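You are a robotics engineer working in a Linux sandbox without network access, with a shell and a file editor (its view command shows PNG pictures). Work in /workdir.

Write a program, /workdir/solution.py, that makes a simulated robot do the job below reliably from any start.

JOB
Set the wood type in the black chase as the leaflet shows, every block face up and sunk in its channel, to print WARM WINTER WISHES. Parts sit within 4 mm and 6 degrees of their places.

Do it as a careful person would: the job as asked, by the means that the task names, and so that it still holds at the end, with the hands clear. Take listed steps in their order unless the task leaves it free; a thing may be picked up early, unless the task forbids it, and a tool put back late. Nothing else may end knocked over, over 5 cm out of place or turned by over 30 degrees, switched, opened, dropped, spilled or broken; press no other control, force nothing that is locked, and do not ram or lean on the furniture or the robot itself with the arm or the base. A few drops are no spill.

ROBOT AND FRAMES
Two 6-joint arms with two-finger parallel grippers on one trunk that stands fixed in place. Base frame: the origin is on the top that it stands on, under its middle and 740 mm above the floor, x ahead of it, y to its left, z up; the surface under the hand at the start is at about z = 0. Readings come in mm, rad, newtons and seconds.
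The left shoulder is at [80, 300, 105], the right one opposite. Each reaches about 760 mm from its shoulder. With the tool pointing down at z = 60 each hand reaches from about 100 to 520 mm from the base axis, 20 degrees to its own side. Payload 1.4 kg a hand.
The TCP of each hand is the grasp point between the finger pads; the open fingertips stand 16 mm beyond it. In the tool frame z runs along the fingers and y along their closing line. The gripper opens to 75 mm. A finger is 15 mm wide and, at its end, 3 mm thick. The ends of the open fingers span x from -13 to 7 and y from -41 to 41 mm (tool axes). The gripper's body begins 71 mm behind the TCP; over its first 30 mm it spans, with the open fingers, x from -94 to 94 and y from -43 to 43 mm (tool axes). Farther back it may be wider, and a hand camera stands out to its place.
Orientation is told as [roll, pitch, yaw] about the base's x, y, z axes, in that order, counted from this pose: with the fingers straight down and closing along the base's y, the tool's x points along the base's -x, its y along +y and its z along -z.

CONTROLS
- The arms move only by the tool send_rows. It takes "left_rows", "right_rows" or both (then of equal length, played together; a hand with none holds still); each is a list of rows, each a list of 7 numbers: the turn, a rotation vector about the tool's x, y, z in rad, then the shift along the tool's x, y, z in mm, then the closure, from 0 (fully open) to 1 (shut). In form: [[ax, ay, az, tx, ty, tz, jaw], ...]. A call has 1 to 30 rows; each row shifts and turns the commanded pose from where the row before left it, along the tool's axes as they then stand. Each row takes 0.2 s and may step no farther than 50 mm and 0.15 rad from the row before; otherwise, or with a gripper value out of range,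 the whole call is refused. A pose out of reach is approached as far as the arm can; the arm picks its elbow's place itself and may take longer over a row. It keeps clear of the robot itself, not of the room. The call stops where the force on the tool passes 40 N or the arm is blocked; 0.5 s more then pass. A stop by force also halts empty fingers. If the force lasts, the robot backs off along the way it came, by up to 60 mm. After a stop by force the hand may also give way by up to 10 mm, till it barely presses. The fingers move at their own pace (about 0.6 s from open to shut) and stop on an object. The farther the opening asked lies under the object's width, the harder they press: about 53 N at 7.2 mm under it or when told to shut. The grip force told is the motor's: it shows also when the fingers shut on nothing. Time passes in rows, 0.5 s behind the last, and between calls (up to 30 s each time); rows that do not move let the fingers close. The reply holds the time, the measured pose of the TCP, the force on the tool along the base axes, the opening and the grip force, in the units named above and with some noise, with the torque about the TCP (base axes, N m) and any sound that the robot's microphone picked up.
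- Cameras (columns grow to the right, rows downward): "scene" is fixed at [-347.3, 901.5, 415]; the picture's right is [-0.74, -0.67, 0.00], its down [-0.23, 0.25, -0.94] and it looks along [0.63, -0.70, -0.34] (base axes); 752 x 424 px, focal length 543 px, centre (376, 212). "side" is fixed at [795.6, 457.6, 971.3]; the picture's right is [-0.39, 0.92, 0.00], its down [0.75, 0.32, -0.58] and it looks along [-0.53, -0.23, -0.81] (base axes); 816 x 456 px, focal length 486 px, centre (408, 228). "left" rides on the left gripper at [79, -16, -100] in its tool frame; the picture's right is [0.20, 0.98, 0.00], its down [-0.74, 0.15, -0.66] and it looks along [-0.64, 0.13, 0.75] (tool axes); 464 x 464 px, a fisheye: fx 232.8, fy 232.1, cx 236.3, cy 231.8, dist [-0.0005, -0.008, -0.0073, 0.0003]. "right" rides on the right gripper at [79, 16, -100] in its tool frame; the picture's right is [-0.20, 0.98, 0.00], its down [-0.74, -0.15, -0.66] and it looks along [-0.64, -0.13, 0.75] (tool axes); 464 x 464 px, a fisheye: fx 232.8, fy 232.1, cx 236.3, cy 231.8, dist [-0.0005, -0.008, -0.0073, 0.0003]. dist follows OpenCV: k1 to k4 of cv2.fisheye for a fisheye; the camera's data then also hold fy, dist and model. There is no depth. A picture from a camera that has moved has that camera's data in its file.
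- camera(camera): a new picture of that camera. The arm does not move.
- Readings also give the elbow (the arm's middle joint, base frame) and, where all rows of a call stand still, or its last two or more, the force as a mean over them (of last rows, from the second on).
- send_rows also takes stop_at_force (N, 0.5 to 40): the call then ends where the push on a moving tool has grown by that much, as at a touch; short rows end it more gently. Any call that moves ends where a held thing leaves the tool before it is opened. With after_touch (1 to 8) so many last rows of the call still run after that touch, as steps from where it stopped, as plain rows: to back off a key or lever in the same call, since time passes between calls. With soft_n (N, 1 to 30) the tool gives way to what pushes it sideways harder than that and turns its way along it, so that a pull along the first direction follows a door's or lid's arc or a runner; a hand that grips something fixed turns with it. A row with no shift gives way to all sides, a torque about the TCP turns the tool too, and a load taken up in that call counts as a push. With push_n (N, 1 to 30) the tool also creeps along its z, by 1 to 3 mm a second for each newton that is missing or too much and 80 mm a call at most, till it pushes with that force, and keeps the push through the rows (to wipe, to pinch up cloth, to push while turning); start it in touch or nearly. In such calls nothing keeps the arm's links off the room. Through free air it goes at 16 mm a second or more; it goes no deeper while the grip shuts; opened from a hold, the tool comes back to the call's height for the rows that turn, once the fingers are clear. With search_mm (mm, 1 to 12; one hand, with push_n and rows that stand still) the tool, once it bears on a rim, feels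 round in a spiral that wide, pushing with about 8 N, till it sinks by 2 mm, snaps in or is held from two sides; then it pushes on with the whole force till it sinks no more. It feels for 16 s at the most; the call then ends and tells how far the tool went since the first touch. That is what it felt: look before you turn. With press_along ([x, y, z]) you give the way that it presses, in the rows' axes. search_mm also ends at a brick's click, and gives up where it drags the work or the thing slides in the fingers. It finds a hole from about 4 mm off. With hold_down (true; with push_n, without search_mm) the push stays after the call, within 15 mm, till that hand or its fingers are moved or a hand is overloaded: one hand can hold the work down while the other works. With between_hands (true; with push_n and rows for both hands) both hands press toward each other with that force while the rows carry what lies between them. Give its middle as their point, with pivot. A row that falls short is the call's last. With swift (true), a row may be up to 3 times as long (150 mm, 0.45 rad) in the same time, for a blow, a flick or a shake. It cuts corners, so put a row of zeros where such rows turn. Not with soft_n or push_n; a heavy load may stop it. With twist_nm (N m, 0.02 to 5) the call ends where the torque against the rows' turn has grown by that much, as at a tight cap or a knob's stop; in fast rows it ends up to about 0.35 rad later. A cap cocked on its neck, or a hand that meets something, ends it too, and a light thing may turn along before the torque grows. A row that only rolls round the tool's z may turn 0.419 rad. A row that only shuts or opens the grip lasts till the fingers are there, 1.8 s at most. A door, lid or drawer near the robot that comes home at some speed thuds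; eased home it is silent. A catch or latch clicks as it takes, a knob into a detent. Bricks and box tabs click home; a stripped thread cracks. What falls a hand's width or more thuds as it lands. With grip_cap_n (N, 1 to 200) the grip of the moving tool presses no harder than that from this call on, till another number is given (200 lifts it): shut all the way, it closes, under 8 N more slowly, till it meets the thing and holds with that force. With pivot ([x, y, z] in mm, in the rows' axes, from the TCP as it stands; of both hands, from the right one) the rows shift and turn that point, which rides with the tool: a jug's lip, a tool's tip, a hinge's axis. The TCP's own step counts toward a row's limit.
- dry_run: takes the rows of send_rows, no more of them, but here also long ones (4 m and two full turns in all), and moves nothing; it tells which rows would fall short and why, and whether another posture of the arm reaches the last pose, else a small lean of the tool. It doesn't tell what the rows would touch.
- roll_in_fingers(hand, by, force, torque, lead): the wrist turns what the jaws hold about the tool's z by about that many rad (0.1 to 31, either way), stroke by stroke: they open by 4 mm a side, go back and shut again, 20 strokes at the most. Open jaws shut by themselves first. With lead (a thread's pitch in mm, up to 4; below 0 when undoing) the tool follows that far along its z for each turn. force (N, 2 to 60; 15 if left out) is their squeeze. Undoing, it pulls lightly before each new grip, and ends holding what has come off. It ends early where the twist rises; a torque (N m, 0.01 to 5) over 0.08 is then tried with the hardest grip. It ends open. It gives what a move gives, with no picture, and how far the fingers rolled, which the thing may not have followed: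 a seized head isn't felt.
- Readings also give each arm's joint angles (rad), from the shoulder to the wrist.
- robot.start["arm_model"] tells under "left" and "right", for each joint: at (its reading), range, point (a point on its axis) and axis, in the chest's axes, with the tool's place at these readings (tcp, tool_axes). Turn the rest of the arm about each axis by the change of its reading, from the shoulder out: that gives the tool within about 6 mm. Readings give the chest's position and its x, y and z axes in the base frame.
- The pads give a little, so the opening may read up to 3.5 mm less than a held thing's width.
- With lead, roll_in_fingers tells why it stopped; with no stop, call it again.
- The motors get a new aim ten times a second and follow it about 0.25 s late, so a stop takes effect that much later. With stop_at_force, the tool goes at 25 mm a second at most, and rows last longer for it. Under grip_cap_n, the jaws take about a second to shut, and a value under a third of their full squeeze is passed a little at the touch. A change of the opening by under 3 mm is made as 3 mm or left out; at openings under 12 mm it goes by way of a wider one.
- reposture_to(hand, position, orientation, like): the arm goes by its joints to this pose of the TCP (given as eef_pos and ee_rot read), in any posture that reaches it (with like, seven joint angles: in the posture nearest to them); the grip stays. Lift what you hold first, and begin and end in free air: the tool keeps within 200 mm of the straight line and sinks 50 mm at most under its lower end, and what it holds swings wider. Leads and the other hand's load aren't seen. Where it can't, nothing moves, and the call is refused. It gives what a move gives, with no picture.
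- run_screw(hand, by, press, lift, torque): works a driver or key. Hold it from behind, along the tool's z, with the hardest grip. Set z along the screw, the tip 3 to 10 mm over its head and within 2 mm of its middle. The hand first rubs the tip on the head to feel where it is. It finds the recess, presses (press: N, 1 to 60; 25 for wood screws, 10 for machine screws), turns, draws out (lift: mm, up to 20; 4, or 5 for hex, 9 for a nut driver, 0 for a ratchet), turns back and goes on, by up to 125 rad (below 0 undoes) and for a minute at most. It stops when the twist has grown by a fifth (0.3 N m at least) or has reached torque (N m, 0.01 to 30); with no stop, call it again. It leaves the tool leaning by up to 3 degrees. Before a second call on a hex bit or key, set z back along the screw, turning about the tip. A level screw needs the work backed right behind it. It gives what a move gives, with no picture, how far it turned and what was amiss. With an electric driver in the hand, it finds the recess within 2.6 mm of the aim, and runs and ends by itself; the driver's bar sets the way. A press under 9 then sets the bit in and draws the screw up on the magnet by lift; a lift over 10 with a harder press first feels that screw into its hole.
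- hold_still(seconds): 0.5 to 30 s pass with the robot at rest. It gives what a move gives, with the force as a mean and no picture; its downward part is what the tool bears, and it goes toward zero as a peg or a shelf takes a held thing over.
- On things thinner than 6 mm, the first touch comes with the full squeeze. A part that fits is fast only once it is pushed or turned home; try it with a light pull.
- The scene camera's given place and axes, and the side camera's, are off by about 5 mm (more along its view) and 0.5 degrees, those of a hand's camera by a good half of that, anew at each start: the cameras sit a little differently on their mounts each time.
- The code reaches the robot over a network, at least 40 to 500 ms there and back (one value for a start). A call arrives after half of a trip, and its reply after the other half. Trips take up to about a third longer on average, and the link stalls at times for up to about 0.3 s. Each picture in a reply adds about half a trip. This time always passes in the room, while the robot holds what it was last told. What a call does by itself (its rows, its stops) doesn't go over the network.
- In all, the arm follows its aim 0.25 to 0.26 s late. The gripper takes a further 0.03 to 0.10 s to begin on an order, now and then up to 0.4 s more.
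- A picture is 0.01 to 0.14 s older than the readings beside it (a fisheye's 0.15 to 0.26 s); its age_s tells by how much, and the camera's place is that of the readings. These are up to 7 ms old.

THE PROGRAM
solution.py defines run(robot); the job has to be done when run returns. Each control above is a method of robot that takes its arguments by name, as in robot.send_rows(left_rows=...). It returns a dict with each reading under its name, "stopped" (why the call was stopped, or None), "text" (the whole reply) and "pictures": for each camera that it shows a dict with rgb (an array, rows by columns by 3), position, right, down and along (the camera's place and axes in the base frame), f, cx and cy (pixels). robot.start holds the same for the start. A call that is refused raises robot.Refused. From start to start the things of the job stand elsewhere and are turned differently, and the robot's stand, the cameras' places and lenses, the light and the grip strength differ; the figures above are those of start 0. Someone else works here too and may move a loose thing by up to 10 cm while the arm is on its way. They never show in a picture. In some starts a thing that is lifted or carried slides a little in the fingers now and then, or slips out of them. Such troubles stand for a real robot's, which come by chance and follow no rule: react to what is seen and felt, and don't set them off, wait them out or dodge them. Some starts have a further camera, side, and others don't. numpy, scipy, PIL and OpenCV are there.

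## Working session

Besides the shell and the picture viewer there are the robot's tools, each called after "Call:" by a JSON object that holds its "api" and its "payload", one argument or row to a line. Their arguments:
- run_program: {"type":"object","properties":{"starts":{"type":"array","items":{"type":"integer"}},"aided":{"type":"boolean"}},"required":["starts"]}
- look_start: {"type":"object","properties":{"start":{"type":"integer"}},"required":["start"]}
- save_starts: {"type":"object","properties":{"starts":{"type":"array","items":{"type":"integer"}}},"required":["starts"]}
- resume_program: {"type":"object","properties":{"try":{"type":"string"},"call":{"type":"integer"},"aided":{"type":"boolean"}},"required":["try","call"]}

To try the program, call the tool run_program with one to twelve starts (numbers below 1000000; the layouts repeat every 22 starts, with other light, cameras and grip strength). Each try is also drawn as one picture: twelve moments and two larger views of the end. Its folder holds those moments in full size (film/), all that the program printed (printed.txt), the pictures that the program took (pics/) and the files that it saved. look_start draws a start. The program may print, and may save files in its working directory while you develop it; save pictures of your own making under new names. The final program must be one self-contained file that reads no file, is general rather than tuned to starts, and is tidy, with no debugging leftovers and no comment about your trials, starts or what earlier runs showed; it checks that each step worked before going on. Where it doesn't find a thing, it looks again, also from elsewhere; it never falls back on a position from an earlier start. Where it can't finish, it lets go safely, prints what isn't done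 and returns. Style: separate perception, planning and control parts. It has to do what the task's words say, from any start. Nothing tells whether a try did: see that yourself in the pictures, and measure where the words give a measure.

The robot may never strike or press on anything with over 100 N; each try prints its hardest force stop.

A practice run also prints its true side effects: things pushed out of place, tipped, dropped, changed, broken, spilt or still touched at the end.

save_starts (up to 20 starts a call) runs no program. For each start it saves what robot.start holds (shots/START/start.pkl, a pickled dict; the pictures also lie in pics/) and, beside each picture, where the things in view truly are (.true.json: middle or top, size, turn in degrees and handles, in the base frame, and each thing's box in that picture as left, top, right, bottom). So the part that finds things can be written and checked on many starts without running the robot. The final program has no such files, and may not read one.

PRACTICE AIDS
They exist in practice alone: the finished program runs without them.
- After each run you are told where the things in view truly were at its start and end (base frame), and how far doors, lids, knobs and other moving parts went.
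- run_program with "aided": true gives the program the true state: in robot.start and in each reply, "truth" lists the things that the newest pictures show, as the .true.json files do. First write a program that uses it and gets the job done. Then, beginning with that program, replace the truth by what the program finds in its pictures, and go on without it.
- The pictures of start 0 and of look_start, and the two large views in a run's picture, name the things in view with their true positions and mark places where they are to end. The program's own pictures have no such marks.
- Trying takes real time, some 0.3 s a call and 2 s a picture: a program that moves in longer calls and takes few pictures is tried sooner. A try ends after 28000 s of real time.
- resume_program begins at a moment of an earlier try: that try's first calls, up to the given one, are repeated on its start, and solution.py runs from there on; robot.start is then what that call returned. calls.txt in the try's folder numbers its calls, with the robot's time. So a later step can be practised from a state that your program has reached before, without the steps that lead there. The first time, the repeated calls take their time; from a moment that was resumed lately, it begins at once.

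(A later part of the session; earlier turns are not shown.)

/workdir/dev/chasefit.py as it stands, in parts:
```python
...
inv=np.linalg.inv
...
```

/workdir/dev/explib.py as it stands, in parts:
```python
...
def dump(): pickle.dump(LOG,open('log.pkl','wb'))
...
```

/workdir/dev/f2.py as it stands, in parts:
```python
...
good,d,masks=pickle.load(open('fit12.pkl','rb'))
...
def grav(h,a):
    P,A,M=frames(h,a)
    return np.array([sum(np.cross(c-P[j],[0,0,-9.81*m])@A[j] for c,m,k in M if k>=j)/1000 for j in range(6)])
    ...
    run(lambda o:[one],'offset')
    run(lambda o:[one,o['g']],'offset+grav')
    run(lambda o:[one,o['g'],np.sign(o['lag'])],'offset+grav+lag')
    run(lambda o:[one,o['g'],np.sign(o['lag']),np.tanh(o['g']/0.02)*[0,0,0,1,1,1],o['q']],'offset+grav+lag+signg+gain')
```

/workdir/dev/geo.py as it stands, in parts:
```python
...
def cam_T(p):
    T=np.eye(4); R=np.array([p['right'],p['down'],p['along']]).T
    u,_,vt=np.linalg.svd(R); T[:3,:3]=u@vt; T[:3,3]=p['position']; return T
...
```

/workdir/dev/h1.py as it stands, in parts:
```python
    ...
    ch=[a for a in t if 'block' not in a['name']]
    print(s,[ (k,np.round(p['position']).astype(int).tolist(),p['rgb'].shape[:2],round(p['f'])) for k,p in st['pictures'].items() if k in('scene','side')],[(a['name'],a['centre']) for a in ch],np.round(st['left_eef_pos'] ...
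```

View /workdir/view/a.png

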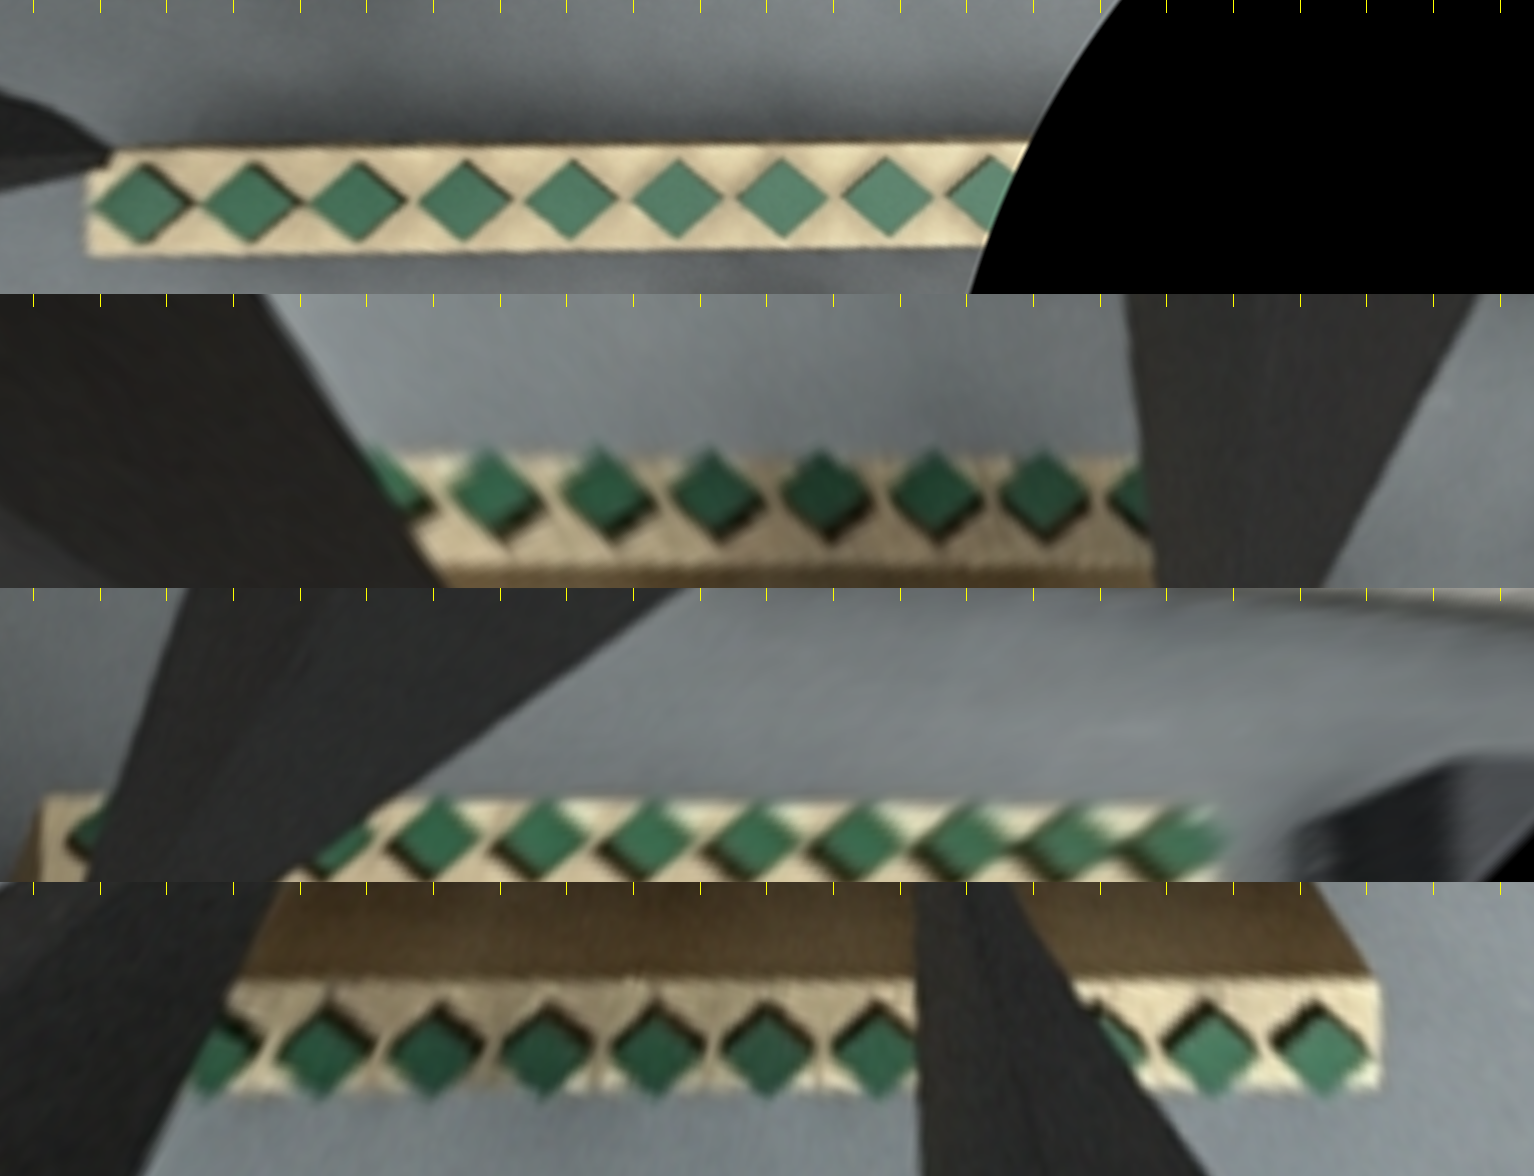

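```bash
mkdir -p /workdir/src; cd /workdir/src
cat > a_head.py <<'E'
"""Set WARM WINTER WISHES in wood type, with two soft-jointed arms and their hand cameras.

The parts, in order: the job's facts, geometry, perception, planning, control, the job itself.
Lengths are in mm, angles in rad; poses are 4 x 4 matrices in the base frame unless told otherwise.
"""
from collections import Counter
from dataclasses import dataclass, field

import cv2
import numpy as np
from numpy.linalg import inv, norm
from scipy.spatial.transform import Rotation

E
cat > c_geometry.py <<'E'

# ======================================================================================
# Geometry
# ======================================================================================

X, Y, Z = 0, 1, 2


def shift(x=0.0, y=0.0, z=0.0):
    """Translation; arrays of values give an array of poses."""
    offset = np.stack(np.broadcast_arrays(x, y, z), -1)
    pose = np.tile(np.eye(4), offset.shape[:-1] + (1, 1))
    pose[..., :3, 3] = offset
    return pose


def turn(axis, angle):
    """Rotation about a coordinate axis; an array of angles gives an array of poses."""
    pose = np.tile(np.eye(4), np.shape(angle) + (1, 1))
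    i, j = (axis + 1) % 3, (axis + 2) % 3
    pose[..., i, i] = pose[..., j, j] = np.cos(angle)
    pose[..., j, i] = np.sin(angle)
    pose[..., i, j] = -np.sin(angle)
    return pose


def to_pose(step):
    """The pose of a step, which is a shift followed by a rotation vector."""
    pose = shift(*step[:3])
    pose[:3, :3] = Rotation.from_rotvec(step[3:]).as_matrix()
    return pose


def to_step(pose):
    return np.r_[pose[:3, 3], Rotation.from_matrix(pose[:3, :3]).as_rotvec()]


def carry(pose, points):
    """Points of a frame, told in the frame that its pose is given in."""
    return np.asarray(points) @ np.swapaxes(pose[..., :3, :3], -1, -2) + pose[..., None, :3, 3]


def adjoint(pose):
    """Matrix that tells a small step of a frame as a step of the frame it is given in."""
    rotation = pose[:3, :3]
    return np.block([[rotation, np.cross(pose[:3, 3], rotation.T).T], [np.zeros((3, 3)), rotation]])


def heading(pose, axis=X):
    return np.arctan2(pose[..., 1, axis], pose[..., 0, axis])


def levelled(pose, height):
    """The upright pose at this height with the same place and heading."""
    return shift(pose[0, 3], pose[1, 3], height) @ turn(Z, heading(pose))


def blend(first, second, part):
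    return first @ to_pose(part * to_step(inv(first) @ second))


def box_distance(points, pose, half):
    """Signed distance of points from a box."""
    beyond = np.abs((points - pose[:3, 3]) @ pose[:3, :3]) - half
    return norm(np.maximum(beyond, 0), axis=-1) + np.minimum(beyond.max(-1), 0)


def box_crossing(origins, directions, low, high):
    """Ray parameters at which rays enter and leave boxes that lie along the axes."""
    directions = np.where(np.abs(directions) < 1e-9, 1e-9, directions)
    a, b = (low - origins) / directions, (high - origins) / directions
    return np.minimum(a, b).max(-1), np.maximum(a, b).min(-1)


def spaced(corners, spacing, closed=False):
    """Points along a polyline, its corners among them, no farther apart than the spacing."""
    corners = np.asarray(corners, float)
    ends = np.roll(corners, -1, 0) if closed else corners[1:]
    pieces = [np.linspace(a, b, int(norm(b - a) / spacing) + 1, endpoint=False) for a, b in zip(corners, ends)]
    return np.vstack(pieces if closed else pieces + [corners[-1:]])


class Chain:
    """Kinematics of one arm. Joints: azimuth, shoulder, elbow, wrist pitch, wrist swing, roll."""

    UPPER, FORE, BEND, WRIST = 264.0, 252.2, 0.2402, 74.1
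    SHOULDER_OUT = 20.0
    TOOL = shift(44.0, 0.0, 166.1)
    LOW = np.array([-2.58, -1.536, 0.035, -1.536, -1.536, -2.059])
    HIGH = np.array([2.58, 2.059, 3.054, 1.536, 1.536, 2.059])
    AXES = ((Z, 1), (Y, 1), (Y, 1), (Y, 1), (X, -1), (Z, 1))

    def __init__(self, side):
        self.side = side
        self.root = np.array([60.0, 300.0 * side, 105.0])
        self.links = [shift(*self.root), shift(self.SHOULDER_OUT), shift(z=self.UPPER),
                      shift(-self.FORE * np.sin(self.BEND), 0, self.FORE * np.cos(self.BEND)),
                      shift(z=self.WRIST), np.eye(4)]

    def frames(self, joints):
        """The frame behind each joint, then the tool's."""
        frames = [np.eye(4)]
        for link, (axis, sign), angle in zip(self.links, self.AXES, np.moveaxis(joints, -1, 0)):
            frames.append(frames[-1] @ link @ turn(axis, sign * angle))
        return frames[1:] + [frames[-1] @ self.TOOL]

    def tool(self, joints):
        return self.frames(joints)[-1]

    def twists(self, joints):
        """Per joint (columns), the step of the base frame that a turn of it gives the tool."""
        axes = [(frame[:3, 3], sign * frame[:3, axis]) for frame, (axis, sign) in zip(self.frames(joints), self.AXES)]
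        return np.array([np.r_[np.cross(point, axis), axis] for point, axis in axes]).T

    def joints(self, tool):
        """Joint angles for poses of the tool; NaN where the arm is too short."""
        wrist = (tool @ inv(self.TOOL))[..., :3, 3] - self.root
        azimuth = np.arctan2(wrist[..., 1], wrist[..., 0])
        local = turn(Z, -azimuth) @ tool
        swing = np.arcsin(np.clip(local[..., 1, 2], -1, 1))
        pitch = np.arctan2(local[..., 0, 2], local[..., 2, 2]) % (2 * np.pi)
        roll = heading(turn(X, swing) @ turn(Y, -pitch) @ local)
        out = np.hypot(wrist[..., 0], wrist[..., 1]) - self.SHOULDER_OUT - self.WRIST * np.sin(pitch)
        up = wrist[..., 2] - self.WRIST * np.cos(pitch)
        cosine = (out ** 2 + up ** 2 - self.UPPER ** 2 - self.FORE ** 2) / (2 * self.UPPER * self.FORE)
        elbow = np.where(np.abs(cosine) <= 1, np.arccos(np.clip(cosine, -1, 1)), np.nan)
        shoulder = np.arctan2(out, up) - np.arctan2(self.FORE * np.sin(elbow), self.UPPER + self.FORE * np.cos(elbow))
        elbow = elbow + self.BEND
        return np.stack([azimuth, shoulder, elbow, pitch - shoulder - elbow, swing, roll], -1)

E
cat > d_fit.py <<'E'

# ======================================================================================
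# Perception
# ======================================================================================

class Lens:
    """The fisheye of a hand camera."""

    def __init__(self, picture):
        self.focal = np.array([picture["f"], picture["fy"]])
        self.centre = np.array([picture["cx"], picture["cy"]])
        self.distortion = np.r_[np.asarray(picture["dist"])[::-1], 1.0]
        self.size = np.array(picture["rgb"].shape[1::-1])
        offsets = (np.stack(np.meshgrid(*map(np.arange, self.size)), -1) - self.centre) / self.focal
        angle = radius = norm(offsets, axis=-1, keepdims=True) + 1e-9
        for _ in range(5):
            angle = radius / np.polyval(self.distortion, angle ** 2)
        self.rays = np.concatenate([offsets * np.sin(angle) / radius, np.cos(angle)], -1)

    def project(self, points):
        radius = np.hypot(points[..., :1], points[..., 1:2]) + 1e-9
        angle = np.minimum(np.arctan2(radius, points[..., 2:]), 1.6)
        return points[..., :2] * (angle * np.polyval(self.distortion, angle ** 2) / radius) * self.focal + self.centre


@dataclass(eq=False)
class View:
    """A picture of a hand camera."""
    side: str
    lens: Lens
    image: np.ndarray
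    clear: np.ndarray  # 1 where the picture shows the room, 0 where it shows the hand
    joints: np.ndarray  # as read
    pose: np.ndarray  # of the camera, as well as it is known

    def pixels(self, points):
        return self.lens.project((points - self.pose[:3, 3]) @ self.pose[:3, :3])

    def shows(self, points):
        return sample(self.clear, self.pixels(points)) > 0.99


def sample(image, pixels, interpolation=cv2.INTER_LINEAR):
    """The image's values at these pixels; 0 outside it."""
    flat = np.float32(pixels).reshape(-1, 2)
    padded = np.pad(flat, ((0, 256 - len(flat) % 256), (0, 0))).reshape(-1, 256, 2)
    values = cv2.remap(image, padded, None, interpolation).reshape((-1,) + image.shape[2:])
    return values[:len(flat)].reshape(pixels.shape[:-1] + image.shape[2:])


def blur(image, sigma):
    return cv2.GaussianBlur(image, (0, 0), sigma) if sigma else image


# ---- Blocks: draw the block as the camera would see it, compare, and adjust its pose ----

BACKDROP, END, FLANK, UNDERSIDE, SHOULDER, WALL, FACE = range(7)
FINE = 4  # drawing is done this much finer than the picture
SOFTNESS = 0.7  # of the pictures, in pixels
CAREFUL, HASTY = (2.5, 2.5, 1.5, 1.5, 0.7, 0.7, 0, 0), (2.0, 1.5, 1.0, 0.7, 0)  # added blur, round by round


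class Sort:
    """One kind of block. Its frame: origin in the middle, x along the line, y to the letter's head, z face up."""

    def __init__(self, name, width, depth, outlines, ink):
        self.name, self.width, self.depth = name, width, depth
        self.half = np.array([width, depth, TYPE_HEIGHT]) / 2
        self.outlines = [np.reshape(outline, (-1, 2)) for outline in outlines]
        self.glyph = [spaced(np.insert(outline, 2, self.half[Z], 1), 9, closed=True) for outline in self.outlines]
        foot = self.half * [(1, 1, -1), (-1, 1, -1), (-1, -1, -1), (1, -1, -1)]
        top = foot + (0, 0, TYPE_HEIGHT - RELIEF)
        self.corners = np.vstack([foot, foot * (1, 1, -1)])
        faces = [(UNDERSIDE, (0, 0, -1), foot), (SHOULDER, (0, 0, 1), top)]
        for i, normal in enumerate([(0, 1, 0), (-1, 0, 0), (0, -1, 0), (1, 0, 0)]):
            faces.append((END if i % 2 else FLANK, normal, [top[i], top[i - 3], foot[i - 3], foot[i]]))
        self.faces = [(part, np.array(normal), spaced(corners, 9, closed=True)) for part, normal, corners in faces]
        self.colours = np.array([TABLE_GREY, SHADED_WOOD, SHADED_WOOD, PALE_WOOD, PALE_WOOD, np.multiply(ink, 0.5), ink])

    def draw(self, lens, pose, corner, size):
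        """How much of each pixel of a window each part of the block covers; the pose is in the camera's frame."""
        def trace(points):
            return np.int32(np.round(((lens.project(carry(pose, points)) - corner + 0.5) * FINE - 0.5) * 8))

        eye = inv(pose)[:3, 3]
        parts = np.zeros(size[::-1] * FINE, np.uint8)
        for part, normal, outline in self.faces:
            if normal @ (eye - outline[0]) > 0:
                cv2.fillPoly(parts, [trace(outline)], part, shift=3)
        if eye[Z] > self.half[Z]:
            ends = [(trace(outline - (0, 0, RELIEF)), trace(outline)) for outline in self.glyph]
            for level in (0, 0.25, 0.5, 0.75, 1):
                layer = [np.int32(low + (high - low) * level) for low, high in ends]
                cv2.fillPoly(parts, layer, FACE if level == 1 else WALL, shift=3)
        cover = [cv2.resize(cv2.compare(parts, part, cv2.CMP_EQ), tuple(size), interpolation=cv2.INTER_AREA)
                 for part in range(len(self.colours))]
        return np.dstack(cover) / np.float32(255)


@dataclass
class Sighting:
    """A thing's pose in the frame of a camera."""
    view: View
    relative: np.ndarray
    covariance: np.ndarray  # of a step in the thing's frame
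    misfit: float
    sort: Sort = None
    share: float = 1.0  # how much of the thing the picture shows

    @property
    def pose(self):
        return self.view.pose @ self.relative


def compare_block(view, sort, relative, softening, on_table):
    """The block as drawn, in the colours and shade that fit best, and its difference from the picture."""
    outline = view.lens.project(carry(relative, np.vstack([face[2] for face in sort.faces])))
    margin = 4 + 2 * softening
    corner = np.clip(outline.min(0) - margin, 0, view.lens.size).astype(int)
    size = np.clip(outline.max(0) + margin + 1, 0, view.lens.size).astype(int) - corner
    if size.min() < 8:
        return None
    window = np.s_[corner[1]:corner[1] + size[1], corner[0]:corner[0] + size[0]]
    cover = blur(sort.draw(view.lens, relative, corner, size), np.hypot(SOFTNESS, softening))
    wanted = cover[..., BACKDROP] < (0.98 if on_table else 0.1)
    if not on_table:
        wanted &= cover[..., SHOULDER:].sum(-1) > 0.1
    used = wanted & (blur(view.clear[window], softening) > 0.9)
    if used.sum() < 60:
        return None
    image = blur(view.image[window], softening)
    weight, shade = np.float32(used), np.ones(used.shape + (1,), np.float32)
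    reach = SHADOW_WIDTH * view.lens.focal[0] / norm(relative[:3, 3])
    for _ in range(2):
        basis = (cover * shade)[used]
        weighted = basis.T * weight[used]
        colours = np.linalg.solve(weighted @ basis + 2 * np.eye(len(sort.colours)),
                                  weighted @ image[used] + 2 * sort.colours)
        flat = cover @ np.float32(colours)
        shade = ((blur(weight * (flat * image).sum(-1), reach) + 1e-3)
                 / (blur(weight * (flat * flat).sum(-1), reach) + 1e-3))[..., None]
        contrast = norm(colours[SHOULDER]) * 0.7
        difference = (flat * shade - image) / contrast
        weight = np.float32(used / (1 + (difference ** 2).sum(-1) / 0.15 ** 2))
    oddness = norm(chroma(colours) - chroma(sort.colours), axis=1)[[SHOULDER, FACE]].max()
    dullness = max(0.0, 0.45 - norm(colours[SHOULDER] - colours[FACE]) / norm(colours[SHOULDER]) + 0.1)
    misfit = np.sqrt((difference[used] ** 2).sum(-1).mean()) + dullness + max(0.0, oddness - 0.12)
    return (flat * shade / contrast, difference, weight, view.lens.rays[window], misfit, used.sum() / wanted.sum())


def chroma(colours):
    return colours / np.maximum(colours.sum(-1, keepdims=True), 1e-3)


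def fit_block(view, sort, guess, leeway, on_table=True, rounds=CAREFUL):
    """Sighting of a block near a guessed pose, from which it may differ by the leeway (a step in its own frame)."""
    start = relative = inv(view.pose) @ guess
    prior = np.diag(1 / np.square(leeway))
    for softening in rounds:
        compared = compare_block(view, sort, relative, softening, on_table)
        if compared is None:
            return None
        drawn, difference, weight, rays, misfit, share = compared
        used = weight > 0
        eye, rays = inv(relative)[:3, 3], rays[used] @ relative[:3, :3]
        high = sort.half - (0, 0, RELIEF / 2)
        points = np.clip(eye + rays * box_crossing(eye, rays, -sort.half, high)[0][:, None], -sort.half, high)
        flow = pixel_flow(view.lens, relative, points)
        down, right = (slope[used][..., None] for slope in np.gradient(drawn, axis=(0, 1)))
        jacobian = -(right * flow[:, None, 0] + down * flow[:, None, 1]).reshape(-1, 6)
        weighted = jacobian.T * np.repeat(weight[used], 3) / 0.15 ** 2 / (3 + 8 * softening ** 2)
        information = weighted @ jacobian
        pull = weighted @ difference[used].ravel() + prior @ to_step(inv(start) @ relative)
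        relative = relative @ to_pose(-np.linalg.solve(information + prior, pull))
    return Sighting(view, relative, inv(information + prior / 100), misfit, sort, share)


def pixel_flow(lens, relative, points):
    """How the pixels of a thing's points move with a step of the thing: an array of points x 2 x 6."""
    seen = carry(relative, points)
    pixels = lens.project(seen)
    flow = np.stack([(lens.project(seen + 0.01 * axis) - pixels) / 0.01 for axis in relative[:3, :3].T], -1)
    return np.concatenate([flow, np.cross(points[:, None], flow)], -1)

E
cat > b_facts.py <<'E'
TYPE_HEIGHT, RELIEF = 23.0, 2.5
SHADOW_WIDTH = 10.0
TABLE_GREY, SHADED_WOOD, PALE_WOOD = (0.45, 0.47, 0.49), (0.36, 0.28, 0.16), (0.85, 0.78, 0.62)
BLACK, RED, GREEN = (0.27, 0.26, 0.26), (0.75, 0.3, 0.33), (0.2, 0.45, 0.32)
E
cat > ../dev/build.py <<'E'
import glob,sys
txt=''.join(open(f).read() for f in sorted(glob.glob('/workdir/src/*.py')))
open('/workdir/dev/sol.py','w').write(txt)
E
cd ../dev; python3 build.py; cat > k1.py <<'E'
# refit all block sightings of start 12 with the production fit
import geo,pickle,time,glyphs0
from sol import *
import sol
V,masks=pickle.load(open('views12.pkl','rb')); obs,B=pickle.load(open('obs12.pkl','rb'))
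glyphs0.G['=']=[np.array([(k*17-7.2,0),(k*17,6.4),(k*17+7.2,0),(k*17,-6.4)]) for k in range(-5,6)]
SORTS={k:Sort(k,glyphs0.WID[k],17 if k=='=' else 34,v,{'*':RED,'=':GREEN}.get(k,BLACK)) for k,v in glyphs0.G.items()}
lens={h:Lens([v for v in V if v['h']==h][0]['p']) for h in('left','right')}
XM={'left':to_pose(np.array([78.76,-16.43,-100.39,-0.5987,-0.4898,1.3048])),'right':to_pose(np.array([78.80,16.34,-100.08,-0.5133,-0.6334,1.691]))}
CH={'left':Chain(1),'right':Chain(-1)}
views=[View(v['h'],lens[v['h']],np.float32(v['p']['rgb']/255),np.float32(masks[v['h']]),CH[v['h']].joints(geo.cam_T(v['p'])@inv(XM[v['h']])),v['T']) for v in V]
if __name__=='__main__':
    out=[]; t0=time.time()
    for o in obs:
        if o['cost']>.3: continue
        v=views[o['v']]; s=fit_block(v,SORTS[o['n']],v.pose@o['M']@shift(z=-11.5),[5,5,5,.05,.05,.1],rounds=(1.5,1.5,.7,.7,0,0,0))
        if s: out.append(dict(b=o['b'],n=o['n'],v=o['v'],M=s.relative,cov=s.covariance,cost=s.misfit,share=s.share,dist=o['dist']))
    print(len(out),time.time()-t0)
    for bi,b in enumerate(B):
        c=[o['cost'] for o in out if o['b']==bi]
        if c: print(b[0],len(c),np.percentile(c,[10,50,90]).round(3),end='; ')
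    print(np.sqrt(np.diag(min(out,key=lambda o:o['dist'])['cov'])),np.sqrt(np.diag(max(out,key=lambda o:o['dist'])['cov'])))
    pickle.dump(out,open('obs12b.pkl','wb'))
E
python3 k1.py
```

```text
231 9.41935682296753
= 1 [0.108 0.108 0.108]; * 4 [0.106 0.123 0.179]; W 3 [0.108 0.123 0.131]; A 8 [0.069 0.089 0.118]; M 42 [0.08  0.109 0.167]; * 14 [0.067 0.109 0.198]; I 19 [0.056 0.076 0.113]; N 19 [0.072 0.078 0.109]; T 28 [0.071 0.077 0.092]; E 32 [0.073 0.085 0.139]; R 9 [0.062 0.074 0.101]; W 2 [0.089 0.089 0.089]; I 29 [0.064 0.074 0.131]; H 2 [0.062 0.065 0.068]; S 5 [0.078 0.079 0.083]; S 14 [0.066 0.078 0.097]; [0.04411346 0.14289119 0.17012033 0.01632793 0.00411915 0.00232459] [0.77779025 1.50452586 1.80581927 0.01483892 0.01761281 0.01172239]
```

```bash
cd /workdir/dev; cat > k2.py <<'E'
from k1 import *
import f2
np.set_printoptions(linewidth=200,suppress=True,precision=2)
ob=[o for o in pickle.load(open('obs12b.pkl','rb')) if o['cost']<.13 and o['share']>.7 and o['n']!='=']
good=f2.good; SC=0.9806; print({k:round(v*SC,2) for k,v in f2.d.items()})
# chase sightings
key=lambda p:tuple(np.round(p['position'],1))
idx={key(v['p']):i for i,v in enumerate(V)}
CO=[]
for o in good:
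    M=o['T'].copy(); M[:3,3]*=SC; M[2,3]-=f2.d['hr']*SC   # origin on the rail tops
    CO.append(dict(v=idx[key(o['p'])],M=inv(M),lag=o['lag']))
from scipy.optimize import least_squares
for v in views: v.g=f2.grav(v.side,v.joints)
def run(feat,name,tr=False):
    nf=len(feat(views[0])); nb=len(B); used=sorted({o['v'] for o in ob+CO})
    def unpack(x):
        return shift(*x[:3])@turn(Z,x[3]),x[4],x[5],x[6:6+3*nb].reshape(-1,3),x[6+3*nb:].reshape(2,-1)
    def res(x,raw=False):
        C,sc,sb,L,A=unpack(x); cam={}
        for i in used:
            v=views[i]; y=A[int(v.side=='right')]; cam[i]=inv(CH[v.side].tool(v.joints+(y[6:].reshape(nf,6)*feat(v)).sum(0))@XM[v.side]@to_pose(y[:6]))
        r1=[];r2=[];r2w=[]
        for o in CO:
            M=o['M'].copy(); M[:3,3]*=1+sc; r1.append(to_step(inv(M)@cam[o['v']]@C))
        for o in ob:
            M=o['M'].copy(); M[:3,3]*=1+sb; l=L[o['b']]; e=to_step(inv(M)@cam[o['v']]@shift(l[0],l[1],11.5)@turn(Z,l[2])); r2.append(e); r2w.append(o['W']@e)
        if raw: return np.array(r1),np.array(r2)
        pin=(L[:16,:2]-[b[1:3] for b in B[:16]]).ravel()/(0.35 if tr else 30)
        return np.r_[(np.array(r1)/[.6,.6,.6,.002,.002,.002]).ravel(),np.ravel(r2w),pin,A[:,:3].ravel()/3,A[:,3:6].ravel()/.006,A[:,6:].ravel()/0.05]
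    for o in ob: o['W']=inv(np.linalg.cholesky(o['cov']*2+np.diag(np.square([.6,.6,.6,.01,.01,.005]))))
    x0=np.r_[340,20,14,0,0,0,np.ravel([(b[1],b[2],np.radians(b[3])) for b in B]),np.zeros(2*(6+6*nf))]
    for bi in range(16,nb):
        e=[o for o in ob if o['b']==bi]
        if e: P=views[e[0]['v']].pose@e[0]['M']; x0[6+3*bi:9+3*bi]=P[0,3],P[1,3],heading(P)
    x=least_squares(res,x0,loss='soft_l1',x_scale='jac',max_nfev=12).x; r1,r2=res(x,True); C,sc,sb,L,A=unpack(x); k=[1,1,1,57.3,57.3,57.3]
    print(name,'chase',x[:3],np.degrees(x[3]).round(2),'scales %.4f %.4f'%(sc,sb)); print('  chase rms',r1.std(0)*k,'block mad',np.median(np.abs(r2),0)*k*1.48)
    for y in A: print('  cam',y[:3],np.degrees(y[3:6]),str(np.degrees(y[6:].reshape(nf,6))).replace('\n',''))
    print('  vs truth',[tuple((L[i,:2]-B[i][1:3]).round(1).tolist()) for i in range(16) if any(o['b']==i for o in ob)])
    return x,r1,r2
one=np.ones(6)
if __name__=='__main__':
    run(lambda v:[one],'offset')
    run(lambda v:[one,v.g],'offset+grav')
E
time python3 k2.py
```

```text
left [78.7633, -16.4288, -100.3929, -0.5987, -0.4898, 1.3048] [0.2456, 0.2831, 0.1583, 0.0018, 0.0014, 0.0011]
right [78.7954, 16.3396, -100.0799, -0.5133, -0.6334, 1.691] [0.2081, 0.2298, 0.1804, 0.0011, 0.0018, 0.0009]
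lag (mrad)
[[-11.1  10.9 -10.2  -4.6  -3.8 -19.1]
 [  5.5  -7.5   1.7   3.8  -5.1   9.9]
 [ -8.2  13.6 -11.7  -3.6  13.    4.8]
 [  2.2  -7.2 -13.3  18.6 -10.5  -3.5]
 [  7.5  27.9 -49.4  35.5  10.4  -8.1]
 [ -4.   -8.4  -6.2  -0.8  -5.7   9.4]
 [  1.4 -14.5   4.4  -3.7  -6.6 -16.3]
 [ -8.7 -11.9  -9.5  -6.4  10.7   3.8]
 [ -5.1  -8.2   4.5  13.2   8.6 -12. ]
 [ -1.6   6.3  -7.9  -0.5  -6.7 -18.7]
 [ -4.6  18.  -20.7   7.2  -0.4   4.3]
 [  2.6 -11.5   1.6  11.   10.  -15.5]]
grav [0.   8.72 5.07 0.04 0.01 0.  ] [0.   1.5  0.17 0.16 0.07 0.  ]
{'X': np.float64(126.73), 'Y': np.float64(111.58), 'xi': np.float64(111.72), 'yi': np.float64(96.6), 'r1': np.float64(17.87), 'r2': np.float64(37.64), 'r3': np.float64(73.36), 'r4': 93.16, 'hr': np.float64(11.06), 'hf': np.float64(10.98), 'fl': np.float64(-0.58), 'red': np.float64(35.49), 's2': np.float64(91.07), 's3': np.float64(84.79), 'hs': np.float64(11.11), 'rx0': np.float64(113.99), 'rx1': np.float64(124.43)}
offset chase [336.62  16.89  14.56] -0.18 scales 0.0056 0.0095
  chase rms [1.98 2.11 1.69 0.51 0.46 0.2 ] block mad [1.87 2.23 2.88 1.22 1.76 0.52]
  cam [-0.11  1.83  0.08] [ 0.23  0.61 -0.71] [[ 0.9   0.93  0.34  0.6   0.59 -1.46]]
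  cam [ 1.88 -0.12  2.72] [-0.31  0.22  0.89] [[-0.02 -0.06 -0.   -0.26  0.83  0.94]]
  vs truth [(-0.5, 2.9), (-1.4, 2.1), (-0.1, -4.0), (0.9, -2.1), (0.9, -4.5), (1.3, -4.2), (0.3, -4.2), (1.4, -4.3), (0.6, -1.6), (-0.9, -1.7), (-0.8, -2.9), (-0.8, -0.4)]
offset+grav chase [336.45  16.83  13.85] -0.22 scales 0.0045 0.0072
  chase rms [1.74 2.19 1.93 0.54 0.4  0.2 ] block mad [1.93 2.19 2.73 1.26 1.79 0.61]
  cam [ 0.07  2.09 -0.72] [ 0.14  0.62 -0.67] [[ 0.93  0.6   0.17  0.4   0.47 -1.48] [ 0.    0.07  0.04  1.18  1.25 -1.55]]
  cam [ 1.88 -0.27  2.81] [-0.2   0.15  0.87] [[ 0.01 -0.02 -0.02 -0.28  0.76  0.97] [-0.   -0.   -0.    0.1   3.19  0.45]]
  vs truth [(-0.6, 2.7), (-1.4, 1.9), (0.1, -3.8), (1.3, -2.4), (1.0, -3.8), (0.9, -4.0), (0.9, -4.1), (1.3, -4.2), (0.5, -1.7), (-0.2, -2.1), (0.3, -3.7), (-0.3, -0.8)]
real	1m12.782s
user	1m13.609s
sys	0m1.036s
```

```bash
cd /workdir/dev; cat > k2.py <<'E'
from k1 import *
import io,contextlib
with contextlib.redirect_stdout(io.StringIO()): import f2
np.set_printoptions(linewidth=200,suppress=True,precision=2)
ob=[o for o in pickle.load(open('obs12b.pkl','rb')) if o['cost']<.13 and o['share']>.7 and o['n']!='=']
SC=0.9806
key=lambda p:tuple(np.round(p['position'],1))
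idx={key(v['p']):i for i,v in enumerate(V)}
CO=[]
for o in f2.good:
    M=o['T'].copy(); M[:3,3]*=SC; M[2,3]-=f2.d['hr']*SC   # origin on the rail tops
    CO.append(dict(v=idx[key(o['p'])],M=inv(M),b=-1,cov=np.diag(np.square([.1,.1,.2,.001,.001,.001]))))
for v in views: v.g=f2.grav(v.side,v.joints); v.lag=np.zeros(6)
for o,c in zip(f2.good,CO): views[c['v']].lag=o['lag']
def run(feat,name,tr=False,obs=None,show=True,sig=.05):
    obs=obs or ob+CO; nf=len(feat(views[0])); P=6+6*nf; nb=len(B)+1
    L=[shift(b[1],b[2],11.5)@turn(Z,np.radians(b[3])) for b in B]+[shift(340,20,14)]
    for bi in range(16,nb-1):
        e=[o for o in ob if o['b']==bi]
        if e: L[bi]=levelled(views[e[0]['v']].pose@e[0]['M'],11.5)
    A=np.zeros((2,P)); sc=np.zeros(2); N=2*P+2+4*nb
    for it in range(25):
        H=np.zeros((N,N)); g=np.zeros(N); R=[]
        for o in obs:
            v=views[o['v']]; k=int(v.side=='right'); y=A[k]; F=np.array(feat(v)); q=v.joints+(y[6:].reshape(nf,6)*F).sum(0)
            C=CH[v.side].tool(q)@XM[v.side]@to_pose(y[:6]); b=o['b']%nb; M=o['M'].copy(); si=int(o['b']>=0); M[:3,3]*=1+sc[si]
            r=to_step(inv(M)@inv(C)@L[b]); R.append(r); Ai=adjoint(inv(L[b])); tw=CH[v.side].twists(q)
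            J=np.zeros((6,N)); J[:,k*P:k*P+P]=-Ai@np.hstack([adjoint(C)]+[tw*f for f in F]); J[:3,2*P+si]=-M[:3,:3].T@M[:3,3]
            J[:,2*P+2+4*b:2*P+6+4*b]=np.eye(6)[:,[0,1,2,5]]
            Jn=Ai@tw; W=inv(o['cov']*2+Jn@Jn.T*0.002**2+np.diag(np.square([.2,.2,.2,0,0,0])))
            W=W/(1+r@W@r/(20 if it>2 else 1e3)); H+=J.T@W@J; g+=J.T@W@r
        pr=np.r_[np.tile(np.r_[[3]*3,[.006]*3,[.05]*6,[sig]*(P-12)],2),.02,.02,np.tile([1e3,1e3,1e-3,1],nb)]; pr[-2]=10
        e=np.zeros(N); e[:2*P]=A.ravel(); e[2*P:2*P+2]=sc
        if tr:
            for i in range(16):
                j=2*P+2+4*i; pr[j:j+2]=.35; e[j:j+2]=(L[i][:2,3]-B[i][1:3])@L[i][:2,:2]
        d=-np.linalg.solve(H+np.diag(pr**-2.),g+e*pr**-2.); A+=d[:2*P].reshape(2,P); sc+=d[2*P:2*P+2]
        for b,s in enumerate(d[2*P+2:].reshape(-1,4)): L[b]=L[b]@shift(*s[:3])@turn(Z,s[3])
    R=np.array(R); c=np.array([o['b']<0 for o in obs]); k=[1,1,1,57.3,57.3,57.3]
    print(name,'chase',L[-1][:3,3],np.degrees(heading(L[-1])).round(2),'scales',sc*100); print('  chase rms',R[c].std(0)*k,'block mad',np.median(np.abs(R[~c]),0)*k*1.48)
    for y in A: print('  cam',y[:3],np.degrees(y[3:6]),str(np.degrees(y[6:].reshape(nf,6))).replace('\n',''))
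    if show: print('  vs truth',[tuple((L[i][:2,3]-B[i][1:3]).round(1).tolist()) for i in range(16) if any(o['b']==i for o in ob)])
    return A,L,R
one=np.ones(6)
if __name__=='__main__':
    run(lambda v:[one],'offset')
    run(lambda v:[one,v.g],'offset+grav')
    run(lambda v:[one,v.g,np.sign(v.lag)],'offset+grav+lag')
    run(lambda v:[one,v.g,np.sign(v.lag),v.joints],'offset+grav+lag+gain')
E
time python3 k2.py
```

```text
offset chase [334.52  27.58  16.16] 1.44 scales [-0.16  0.76]
  chase rms [1.25 1.14 1.31 0.22 0.2  0.19] block mad [1.4  1.21 2.24 1.33 1.27 0.6 ]
  cam [ 0.71  0.34 -0.05] [-0.24  0.17  0.06] [[ 1.8   0.42  0.99  1.46  0.64 -3.1 ]]
  cam [3.14 1.46 2.54] [-0.51  0.06 -0.05] [[ 0.47 -0.12  0.66 -1.91  2.01  0.48]]
  vs truth [(7.4, 9.6), (4.9, 6.2), (3.4, 4.1), (-1.2, 3.5), (1.0, 1.0), (4.2, 7.1), (-0.7, 1.1), (1.9, 2.7), (-4.8, 8.0), (-7.1, 3.9), (-9.6, 4.3), (-6.3, 6.3)]
offset+grav chase [333.44  28.02  15.65] 1.52 scales [-0.09  0.61]
  chase rms [0.99 0.96 1.08 0.2  0.14 0.19] block mad [1.15 1.08 1.93 1.32 1.3  0.6 ]
  cam [ 0.66 -1.25  1.81] [-0.17  0.22  0.11] [[ 1.76 -0.87 -0.17  1.74  0.57 -3.23] [ 0.    0.11  0.22  0.93  1.76 -1.55]]
  cam [3.12 0.18 3.9 ] [-0.48  0.03 -0.07] [[ 0.6  -0.76 -0.52 -1.69  2.02  0.54] [ 0.    0.05  0.21  0.62  1.62  1.22]]
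  vs truth [(7.5, 10.7), (5.2, 6.9), (3.1, 4.7), (-2.0, 3.7), (0.1, 1.4), (3.5, 7.9), (-1.4, 1.3), (1.2, 3.2), (-6.0, 8.2), (-7.4, 3.4), (-10.1, 3.7), (-6.9, 5.9)]
offset+grav+lag chase [333.53  28.25  15.75] 1.55 scales [-0.17  0.59]
  chase rms [0.92 0.74 1.07 0.19 0.13 0.16] block mad [1.19 1.02 1.96 1.32 1.34 0.59]
  cam [ 0.63 -1.38  2.11] [-0.19  0.22  0.1 ] [[ 1.77 -0.95 -0.16  1.8   0.57 -3.24] [ 0.    0.12  0.21  0.92  1.4  -2.33] [-0.12 -0.04 -0.03 -0.04 -0.05 -0.05]]
  cam [3.18 0.35 3.91] [-0.51  0.04 -0.07] [[ 0.61 -0.72 -0.29 -1.69  2.03  0.52] [ 0.    0.06  0.15  0.61  0.78  0.84] [-0.1  -0.04  0.   -0.03 -0.09 -0.03]]
  vs truth [(7.8, 10.7), (5.4, 6.9), (3.3, 4.8), (-1.9, 3.8), (0.4, 1.5), (3.8, 8.4), (-1.3, 1.5), (1.4, 3.4), (-6.0, 8.3), (-7.3, 3.3), (-10.1, 3.7), (-6.9, 5.9)]
offset+grav+lag+gain chase [333.28  28.22  15.74] 1.55 scales [-0.11  0.64]
  chase rms [0.82 0.81 1.08 0.19 0.13 0.16] block mad [1.17 0.98 1.98 1.32 1.35 0.63]
  cam [ 0.65 -1.21  1.75] [-0.23  0.21  0.1 ] [[ 1.93 -1.24  0.38  1.4   0.57 -3.26] [ 0.    0.17  0.12  1.09  0.45 -2.46] [-0.13 -0.04 -0.02 -0.06 -0.04 -0.03] [ 0.22 -0.39  0.    0.27 -0.49 -0.03]]
  cam [3.24 0.4  3.82] [-0.53  0.05 -0.06] [[ 0.52 -0.89  0.82 -1.48  2.03  0.55] [ 0.    0.09  0.01  0.56  0.21  0.81] [-0.1  -0.04  0.01 -0.03 -0.09 -0.02] [ 0.13 -0.4  -0.2  -0.19 -0.25 -0.01]]
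  vs truth [(7.2, 10.1), (5.3, 6.6), (3.2, 4.8), (-2.3, 3.8), (-0.1, 1.5), (3.5, 8.2), (-1.8, 1.5), (1.1, 3.4), (-6.1, 8.4), (-7.5, 3.4), (-10.2, 3.8), (-7.1, 6.0)]
real	0m17.676s
user	0m17.060s
sys	0m0.744s
```

```bash
cd /workdir/dev; cat > k3.py <<'E'
from k2 import *
def model(v,y,spec):
    # y: mount(6), then per spec entries; returns camera and Jacobian
    ch=CH[v.side]; q=v.joints.copy(); i=6; cols=[]; geo_={}
    for kind,arg in spec:
        if kind=='j': q=q+y[i:i+6]*arg(v)
        else: geo_[arg]=to_pose(y[i:i+6])
        i+=6
    T=np.eye(4); pre=[]; tw=[]
    for j,(link,(ax,sg)) in enumerate(zip(ch.links,ch.AXES)):
        T=T@link@geo_.get(j,np.eye(4)); pre.append(T); T=T@turn(ax,sg*q[j]); a=sg*T[:3,ax]; tw.append(np.r_[np.cross(T[:3,3],a),a])
    C=T@ch.TOOL@XM[v.side]@to_pose(y[:6]); tw=np.array(tw).T
    return C,np.hstack([adjoint(C)]+[tw*arg(v) if kind=='j' else adjoint(pre[arg]) for kind,arg in spec]),tw
def run(spec,name,tr=True,obs=None,show=True,sig=.05):
    obs=obs or ob+CO; P=6+6*len(spec); nb=len(B)+1
    L=[shift(b[1],b[2],11.5)@turn(Z,np.radians(b[3])) for b in B]+[shift(340,20,14)]
    for bi in range(16,nb-1):
        e=[o for o in ob if o['b']==bi]
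        if e: L[bi]=levelled(views[e[0]['v']].pose@e[0]['M'],11.5)
    A=np.zeros((2,P)); sc=np.zeros(2); N=2*P+2+4*nb
    for it in range(12):
        H=np.zeros((N,N)); g=np.zeros(N); R=[]; cache={}; cost=0
        for o in obs:
            v=views[o['v']]; k=int(v.side=='right')
            if o['v'] not in cache: cache[o['v']]=model(v,A[k],spec)
            C,Jc,tw=cache[o['v']]; b=o['b']%nb; M=o['M'].copy(); si=int(o['b']>=0); M[:3,3]*=1+sc[si]
            r=to_step(inv(M)@inv(C)@L[b]); R.append(r); Ai=adjoint(inv(L[b]))
            J=np.zeros((6,N)); J[:,k*P:k*P+P]=-Ai@Jc; J[:3,2*P+si]=-M[:3,:3].T@M[:3,3]
            J[:,2*P+2+4*b:2*P+6+4*b]=np.eye(6)[:,[0,1,2,5]]
            Jn=Ai@tw; W=inv(o['cov']*(2 if si==0 else 6)+Jn@Jn.T*0.0015**2+np.diag(np.square([.2,.2,.2,0,0,0]))); cost+=20*np.log1p(r@W@r/20)
            W=W/(1+r@W@r/(20 if it>2 else 1e3)); H+=J.T@W@J; g+=J.T@W@r
        pr=np.r_[np.tile(np.r_[[3]*3,[.006]*3,np.ravel([[.05]*6 if k=='j' else [5,5,5,.03,.03,.03] for k,a in spec])],2),.02,.02,np.tile([1e3,1e3,1e-3,1],nb)]; pr[-2]=10
        e=np.zeros(N); e[:2*P]=A.ravel(); e[2*P:2*P+2]=sc
        if tr:
            for i in range(16):
                j=2*P+2+4*i; pr[j:j+2]=.35; e[j:j+2]=(L[i][:2,3]-B[i][1:3])@L[i][:2,:2]
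        d=-np.linalg.solve(H+np.diag(pr**-2.),g+e*pr**-2.); A+=d[:2*P].reshape(2,P); sc+=d[2*P:2*P+2]
        for b,s in enumerate(d[2*P+2:].reshape(-1,4)): L[b]=L[b]@shift(*s[:3])@turn(Z,s[3])
    R=np.array(R); c=np.array([o['b']<0 for o in obs]); k=[1,1,1,57.3,57.3,57.3]
    print(name,'cost %.0f'%cost,'chase',L[-1][:3,3],np.degrees(heading(L[-1])).round(2),'scales',sc*100); print('  chase rms',R[c].std(0)*k,'block mad',np.median(np.abs(R[~c]),0)*k*1.48)
    for y in A: print('  ',*[y[i:i+6]*([57.3]*6 if kd=='j' else k) for i,(kd,a) in zip(range(0,P,6),[('m',0)]+spec)])
    if show: print('  vs truth',np.std([(L[i][:2,3]-B[i][1:3]) for i in range(16) if any(o['b']==i for o in ob)],0))
    return A,L,R
OFF=('j',lambda v:one); GR=('j',lambda v:v.g); LAG=('j',lambda v:np.sign(v.lag)); GAIN=('j',lambda v:v.joints)
if __name__=='__main__':
    run([OFF,('g',0)],'offset+base')
    run([OFF,('g',0),GR],'offset+base+grav')
    run([OFF,('g',0),GR,LAG],'offset+base+grav+lag')
    run([OFF,('g',0),GR,LAG,('g',1),('g',2),('g',3),('g',4)],'all')
E
time python3 k3.py
```

```text
offset+base cost 1277 chase [335.16  20.16  15.69] -0.02 scales [-0.25  0.33]
  chase rms [0.8  0.88 0.48 0.13 0.16 0.18] block mad [1.13 1.19 1.84 1.2  1.3  0.62]
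   [ 0.8   1.92 -1.33 -0.25  0.17  0.06] [ 0.19  0.66  0.41  2.09 -0.5  -3.17] [10.22  1.63 -5.84  0.51 -1.13  0.07]
   [ 3.11  2.35  1.99 -0.54  0.06 -0.04] [-0.59  0.44 -0.09 -1.37  2.51  0.71] [-6.1  -2.74 -3.77 -0.06 -0.64 -0.21]
  vs truth [0.28 0.29]
offset+base+grav cost 1136 chase [335.11  20.12  15.61] -0.01 scales [-0.15  0.36]
  chase rms [0.76 0.83 0.34 0.12 0.11 0.17] block mad [1.02 1.2  1.65 1.19 1.29 0.63]
   [ 0.79 -0.05  0.67 -0.21  0.21  0.09] [ 0.17  0.28  1.45  2.06 -0.49 -3.21] [10.58  1.39 -3.31  0.39 -1.15  0.06] [ 0.    0.04 -0.19  0.98  1.59  0.95]
   [ 3.11  0.84  3.45 -0.5   0.03 -0.07] [-0.6  -0.27  0.51 -1.31  2.54  0.69] [-5.82 -2.39 -2.48 -0.07 -0.66 -0.22] [ 0.    0.06 -0.1   0.59  1.61  1.35]
  vs truth [0.27 0.24]
offset+base+grav+lag cost 908 chase [334.99  20.16  15.76] -0.0 scales [-0.26  0.33]
  chase rms [0.52 0.56 0.29 0.1  0.1  0.09] block mad [0.98 0.93 1.6  1.21 1.3  0.63]
   [ 0.74 -0.03  0.85 -0.24  0.2   0.09] [ 0.15  0.24  1.49  2.19 -0.49 -3.23] [10.62  1.47 -3.81  0.37 -1.17  0.05] [ 0.    0.05 -0.22  0.99  0.92  0.08] [-0.13 -0.03 -0.01 -0.04 -0.07 -0.05]
   [ 3.2   1.3   3.2  -0.53  0.05 -0.05] [-0.62 -0.16  0.98 -1.25  2.61  0.66] [-6.1  -2.57 -3.13 -0.06 -0.75 -0.22] [ 0.    0.06 -0.22  0.52  0.76  0.71] [-0.13 -0.05 -0.02 -0.05 -0.09 -0.03]
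  vs truth [0.28 0.18]
all cost 865 chase [334.91  20.    15.8 ] -0.02 scales [-0.38  0.3 ]
  chase rms [0.51 0.53 0.27 0.1  0.08 0.1 ] block mad [0.9  0.9  1.51 1.21 1.3  0.64]
   [ 0.74  0.37  0.63 -0.24  0.2   0.09] [ 0.03  0.41  1.35  1.59 -0.36 -2.89] [11.29  1.13 -2.23  0.5  -1.14  0.01] [ 0.    0.04 -0.38  1.19  0.79 -0.01] [-0.13 -0.04 -0.03 -0.03 -0.07 -0.04] [ 0.04 -0.26 -2.23 -0.34  0.15  0.02] [-0.63 -0.26  0.99  0.04  0.49  0.13] [-0.28 -0.26  0.42 -0.06  0.57  0.18] [ 2.6  -0.24  1.28  0.13  0.18 -0.36]
   [ 3.23  1.57  3.18 -0.52  0.04 -0.07] [-0.52  0.17  0.82 -0.59  1.99  0.28] [-5.77 -2.25 -1.14 -0.11 -0.67 -0.19] [ 0.    0.04 -0.34  0.65  0.65  0.56] [-0.13 -0.05 -0.02 -0.05 -0.09 -0.03] [ 0.1   0.15 -1.14  0.05  0.06 -0.2 ] [-0.43  0.15 -0.39 -0.03  0.3   0.03] [ 1.02  0.16 -0.08  0.   -0.21 -0.16] [ 0.74  0.15 -0.09 -0.72 -0.32  0.42]
  vs truth [0.26 0.16]
real	0m7.302s
user	0m6.733s
sys	0m0.764s
```

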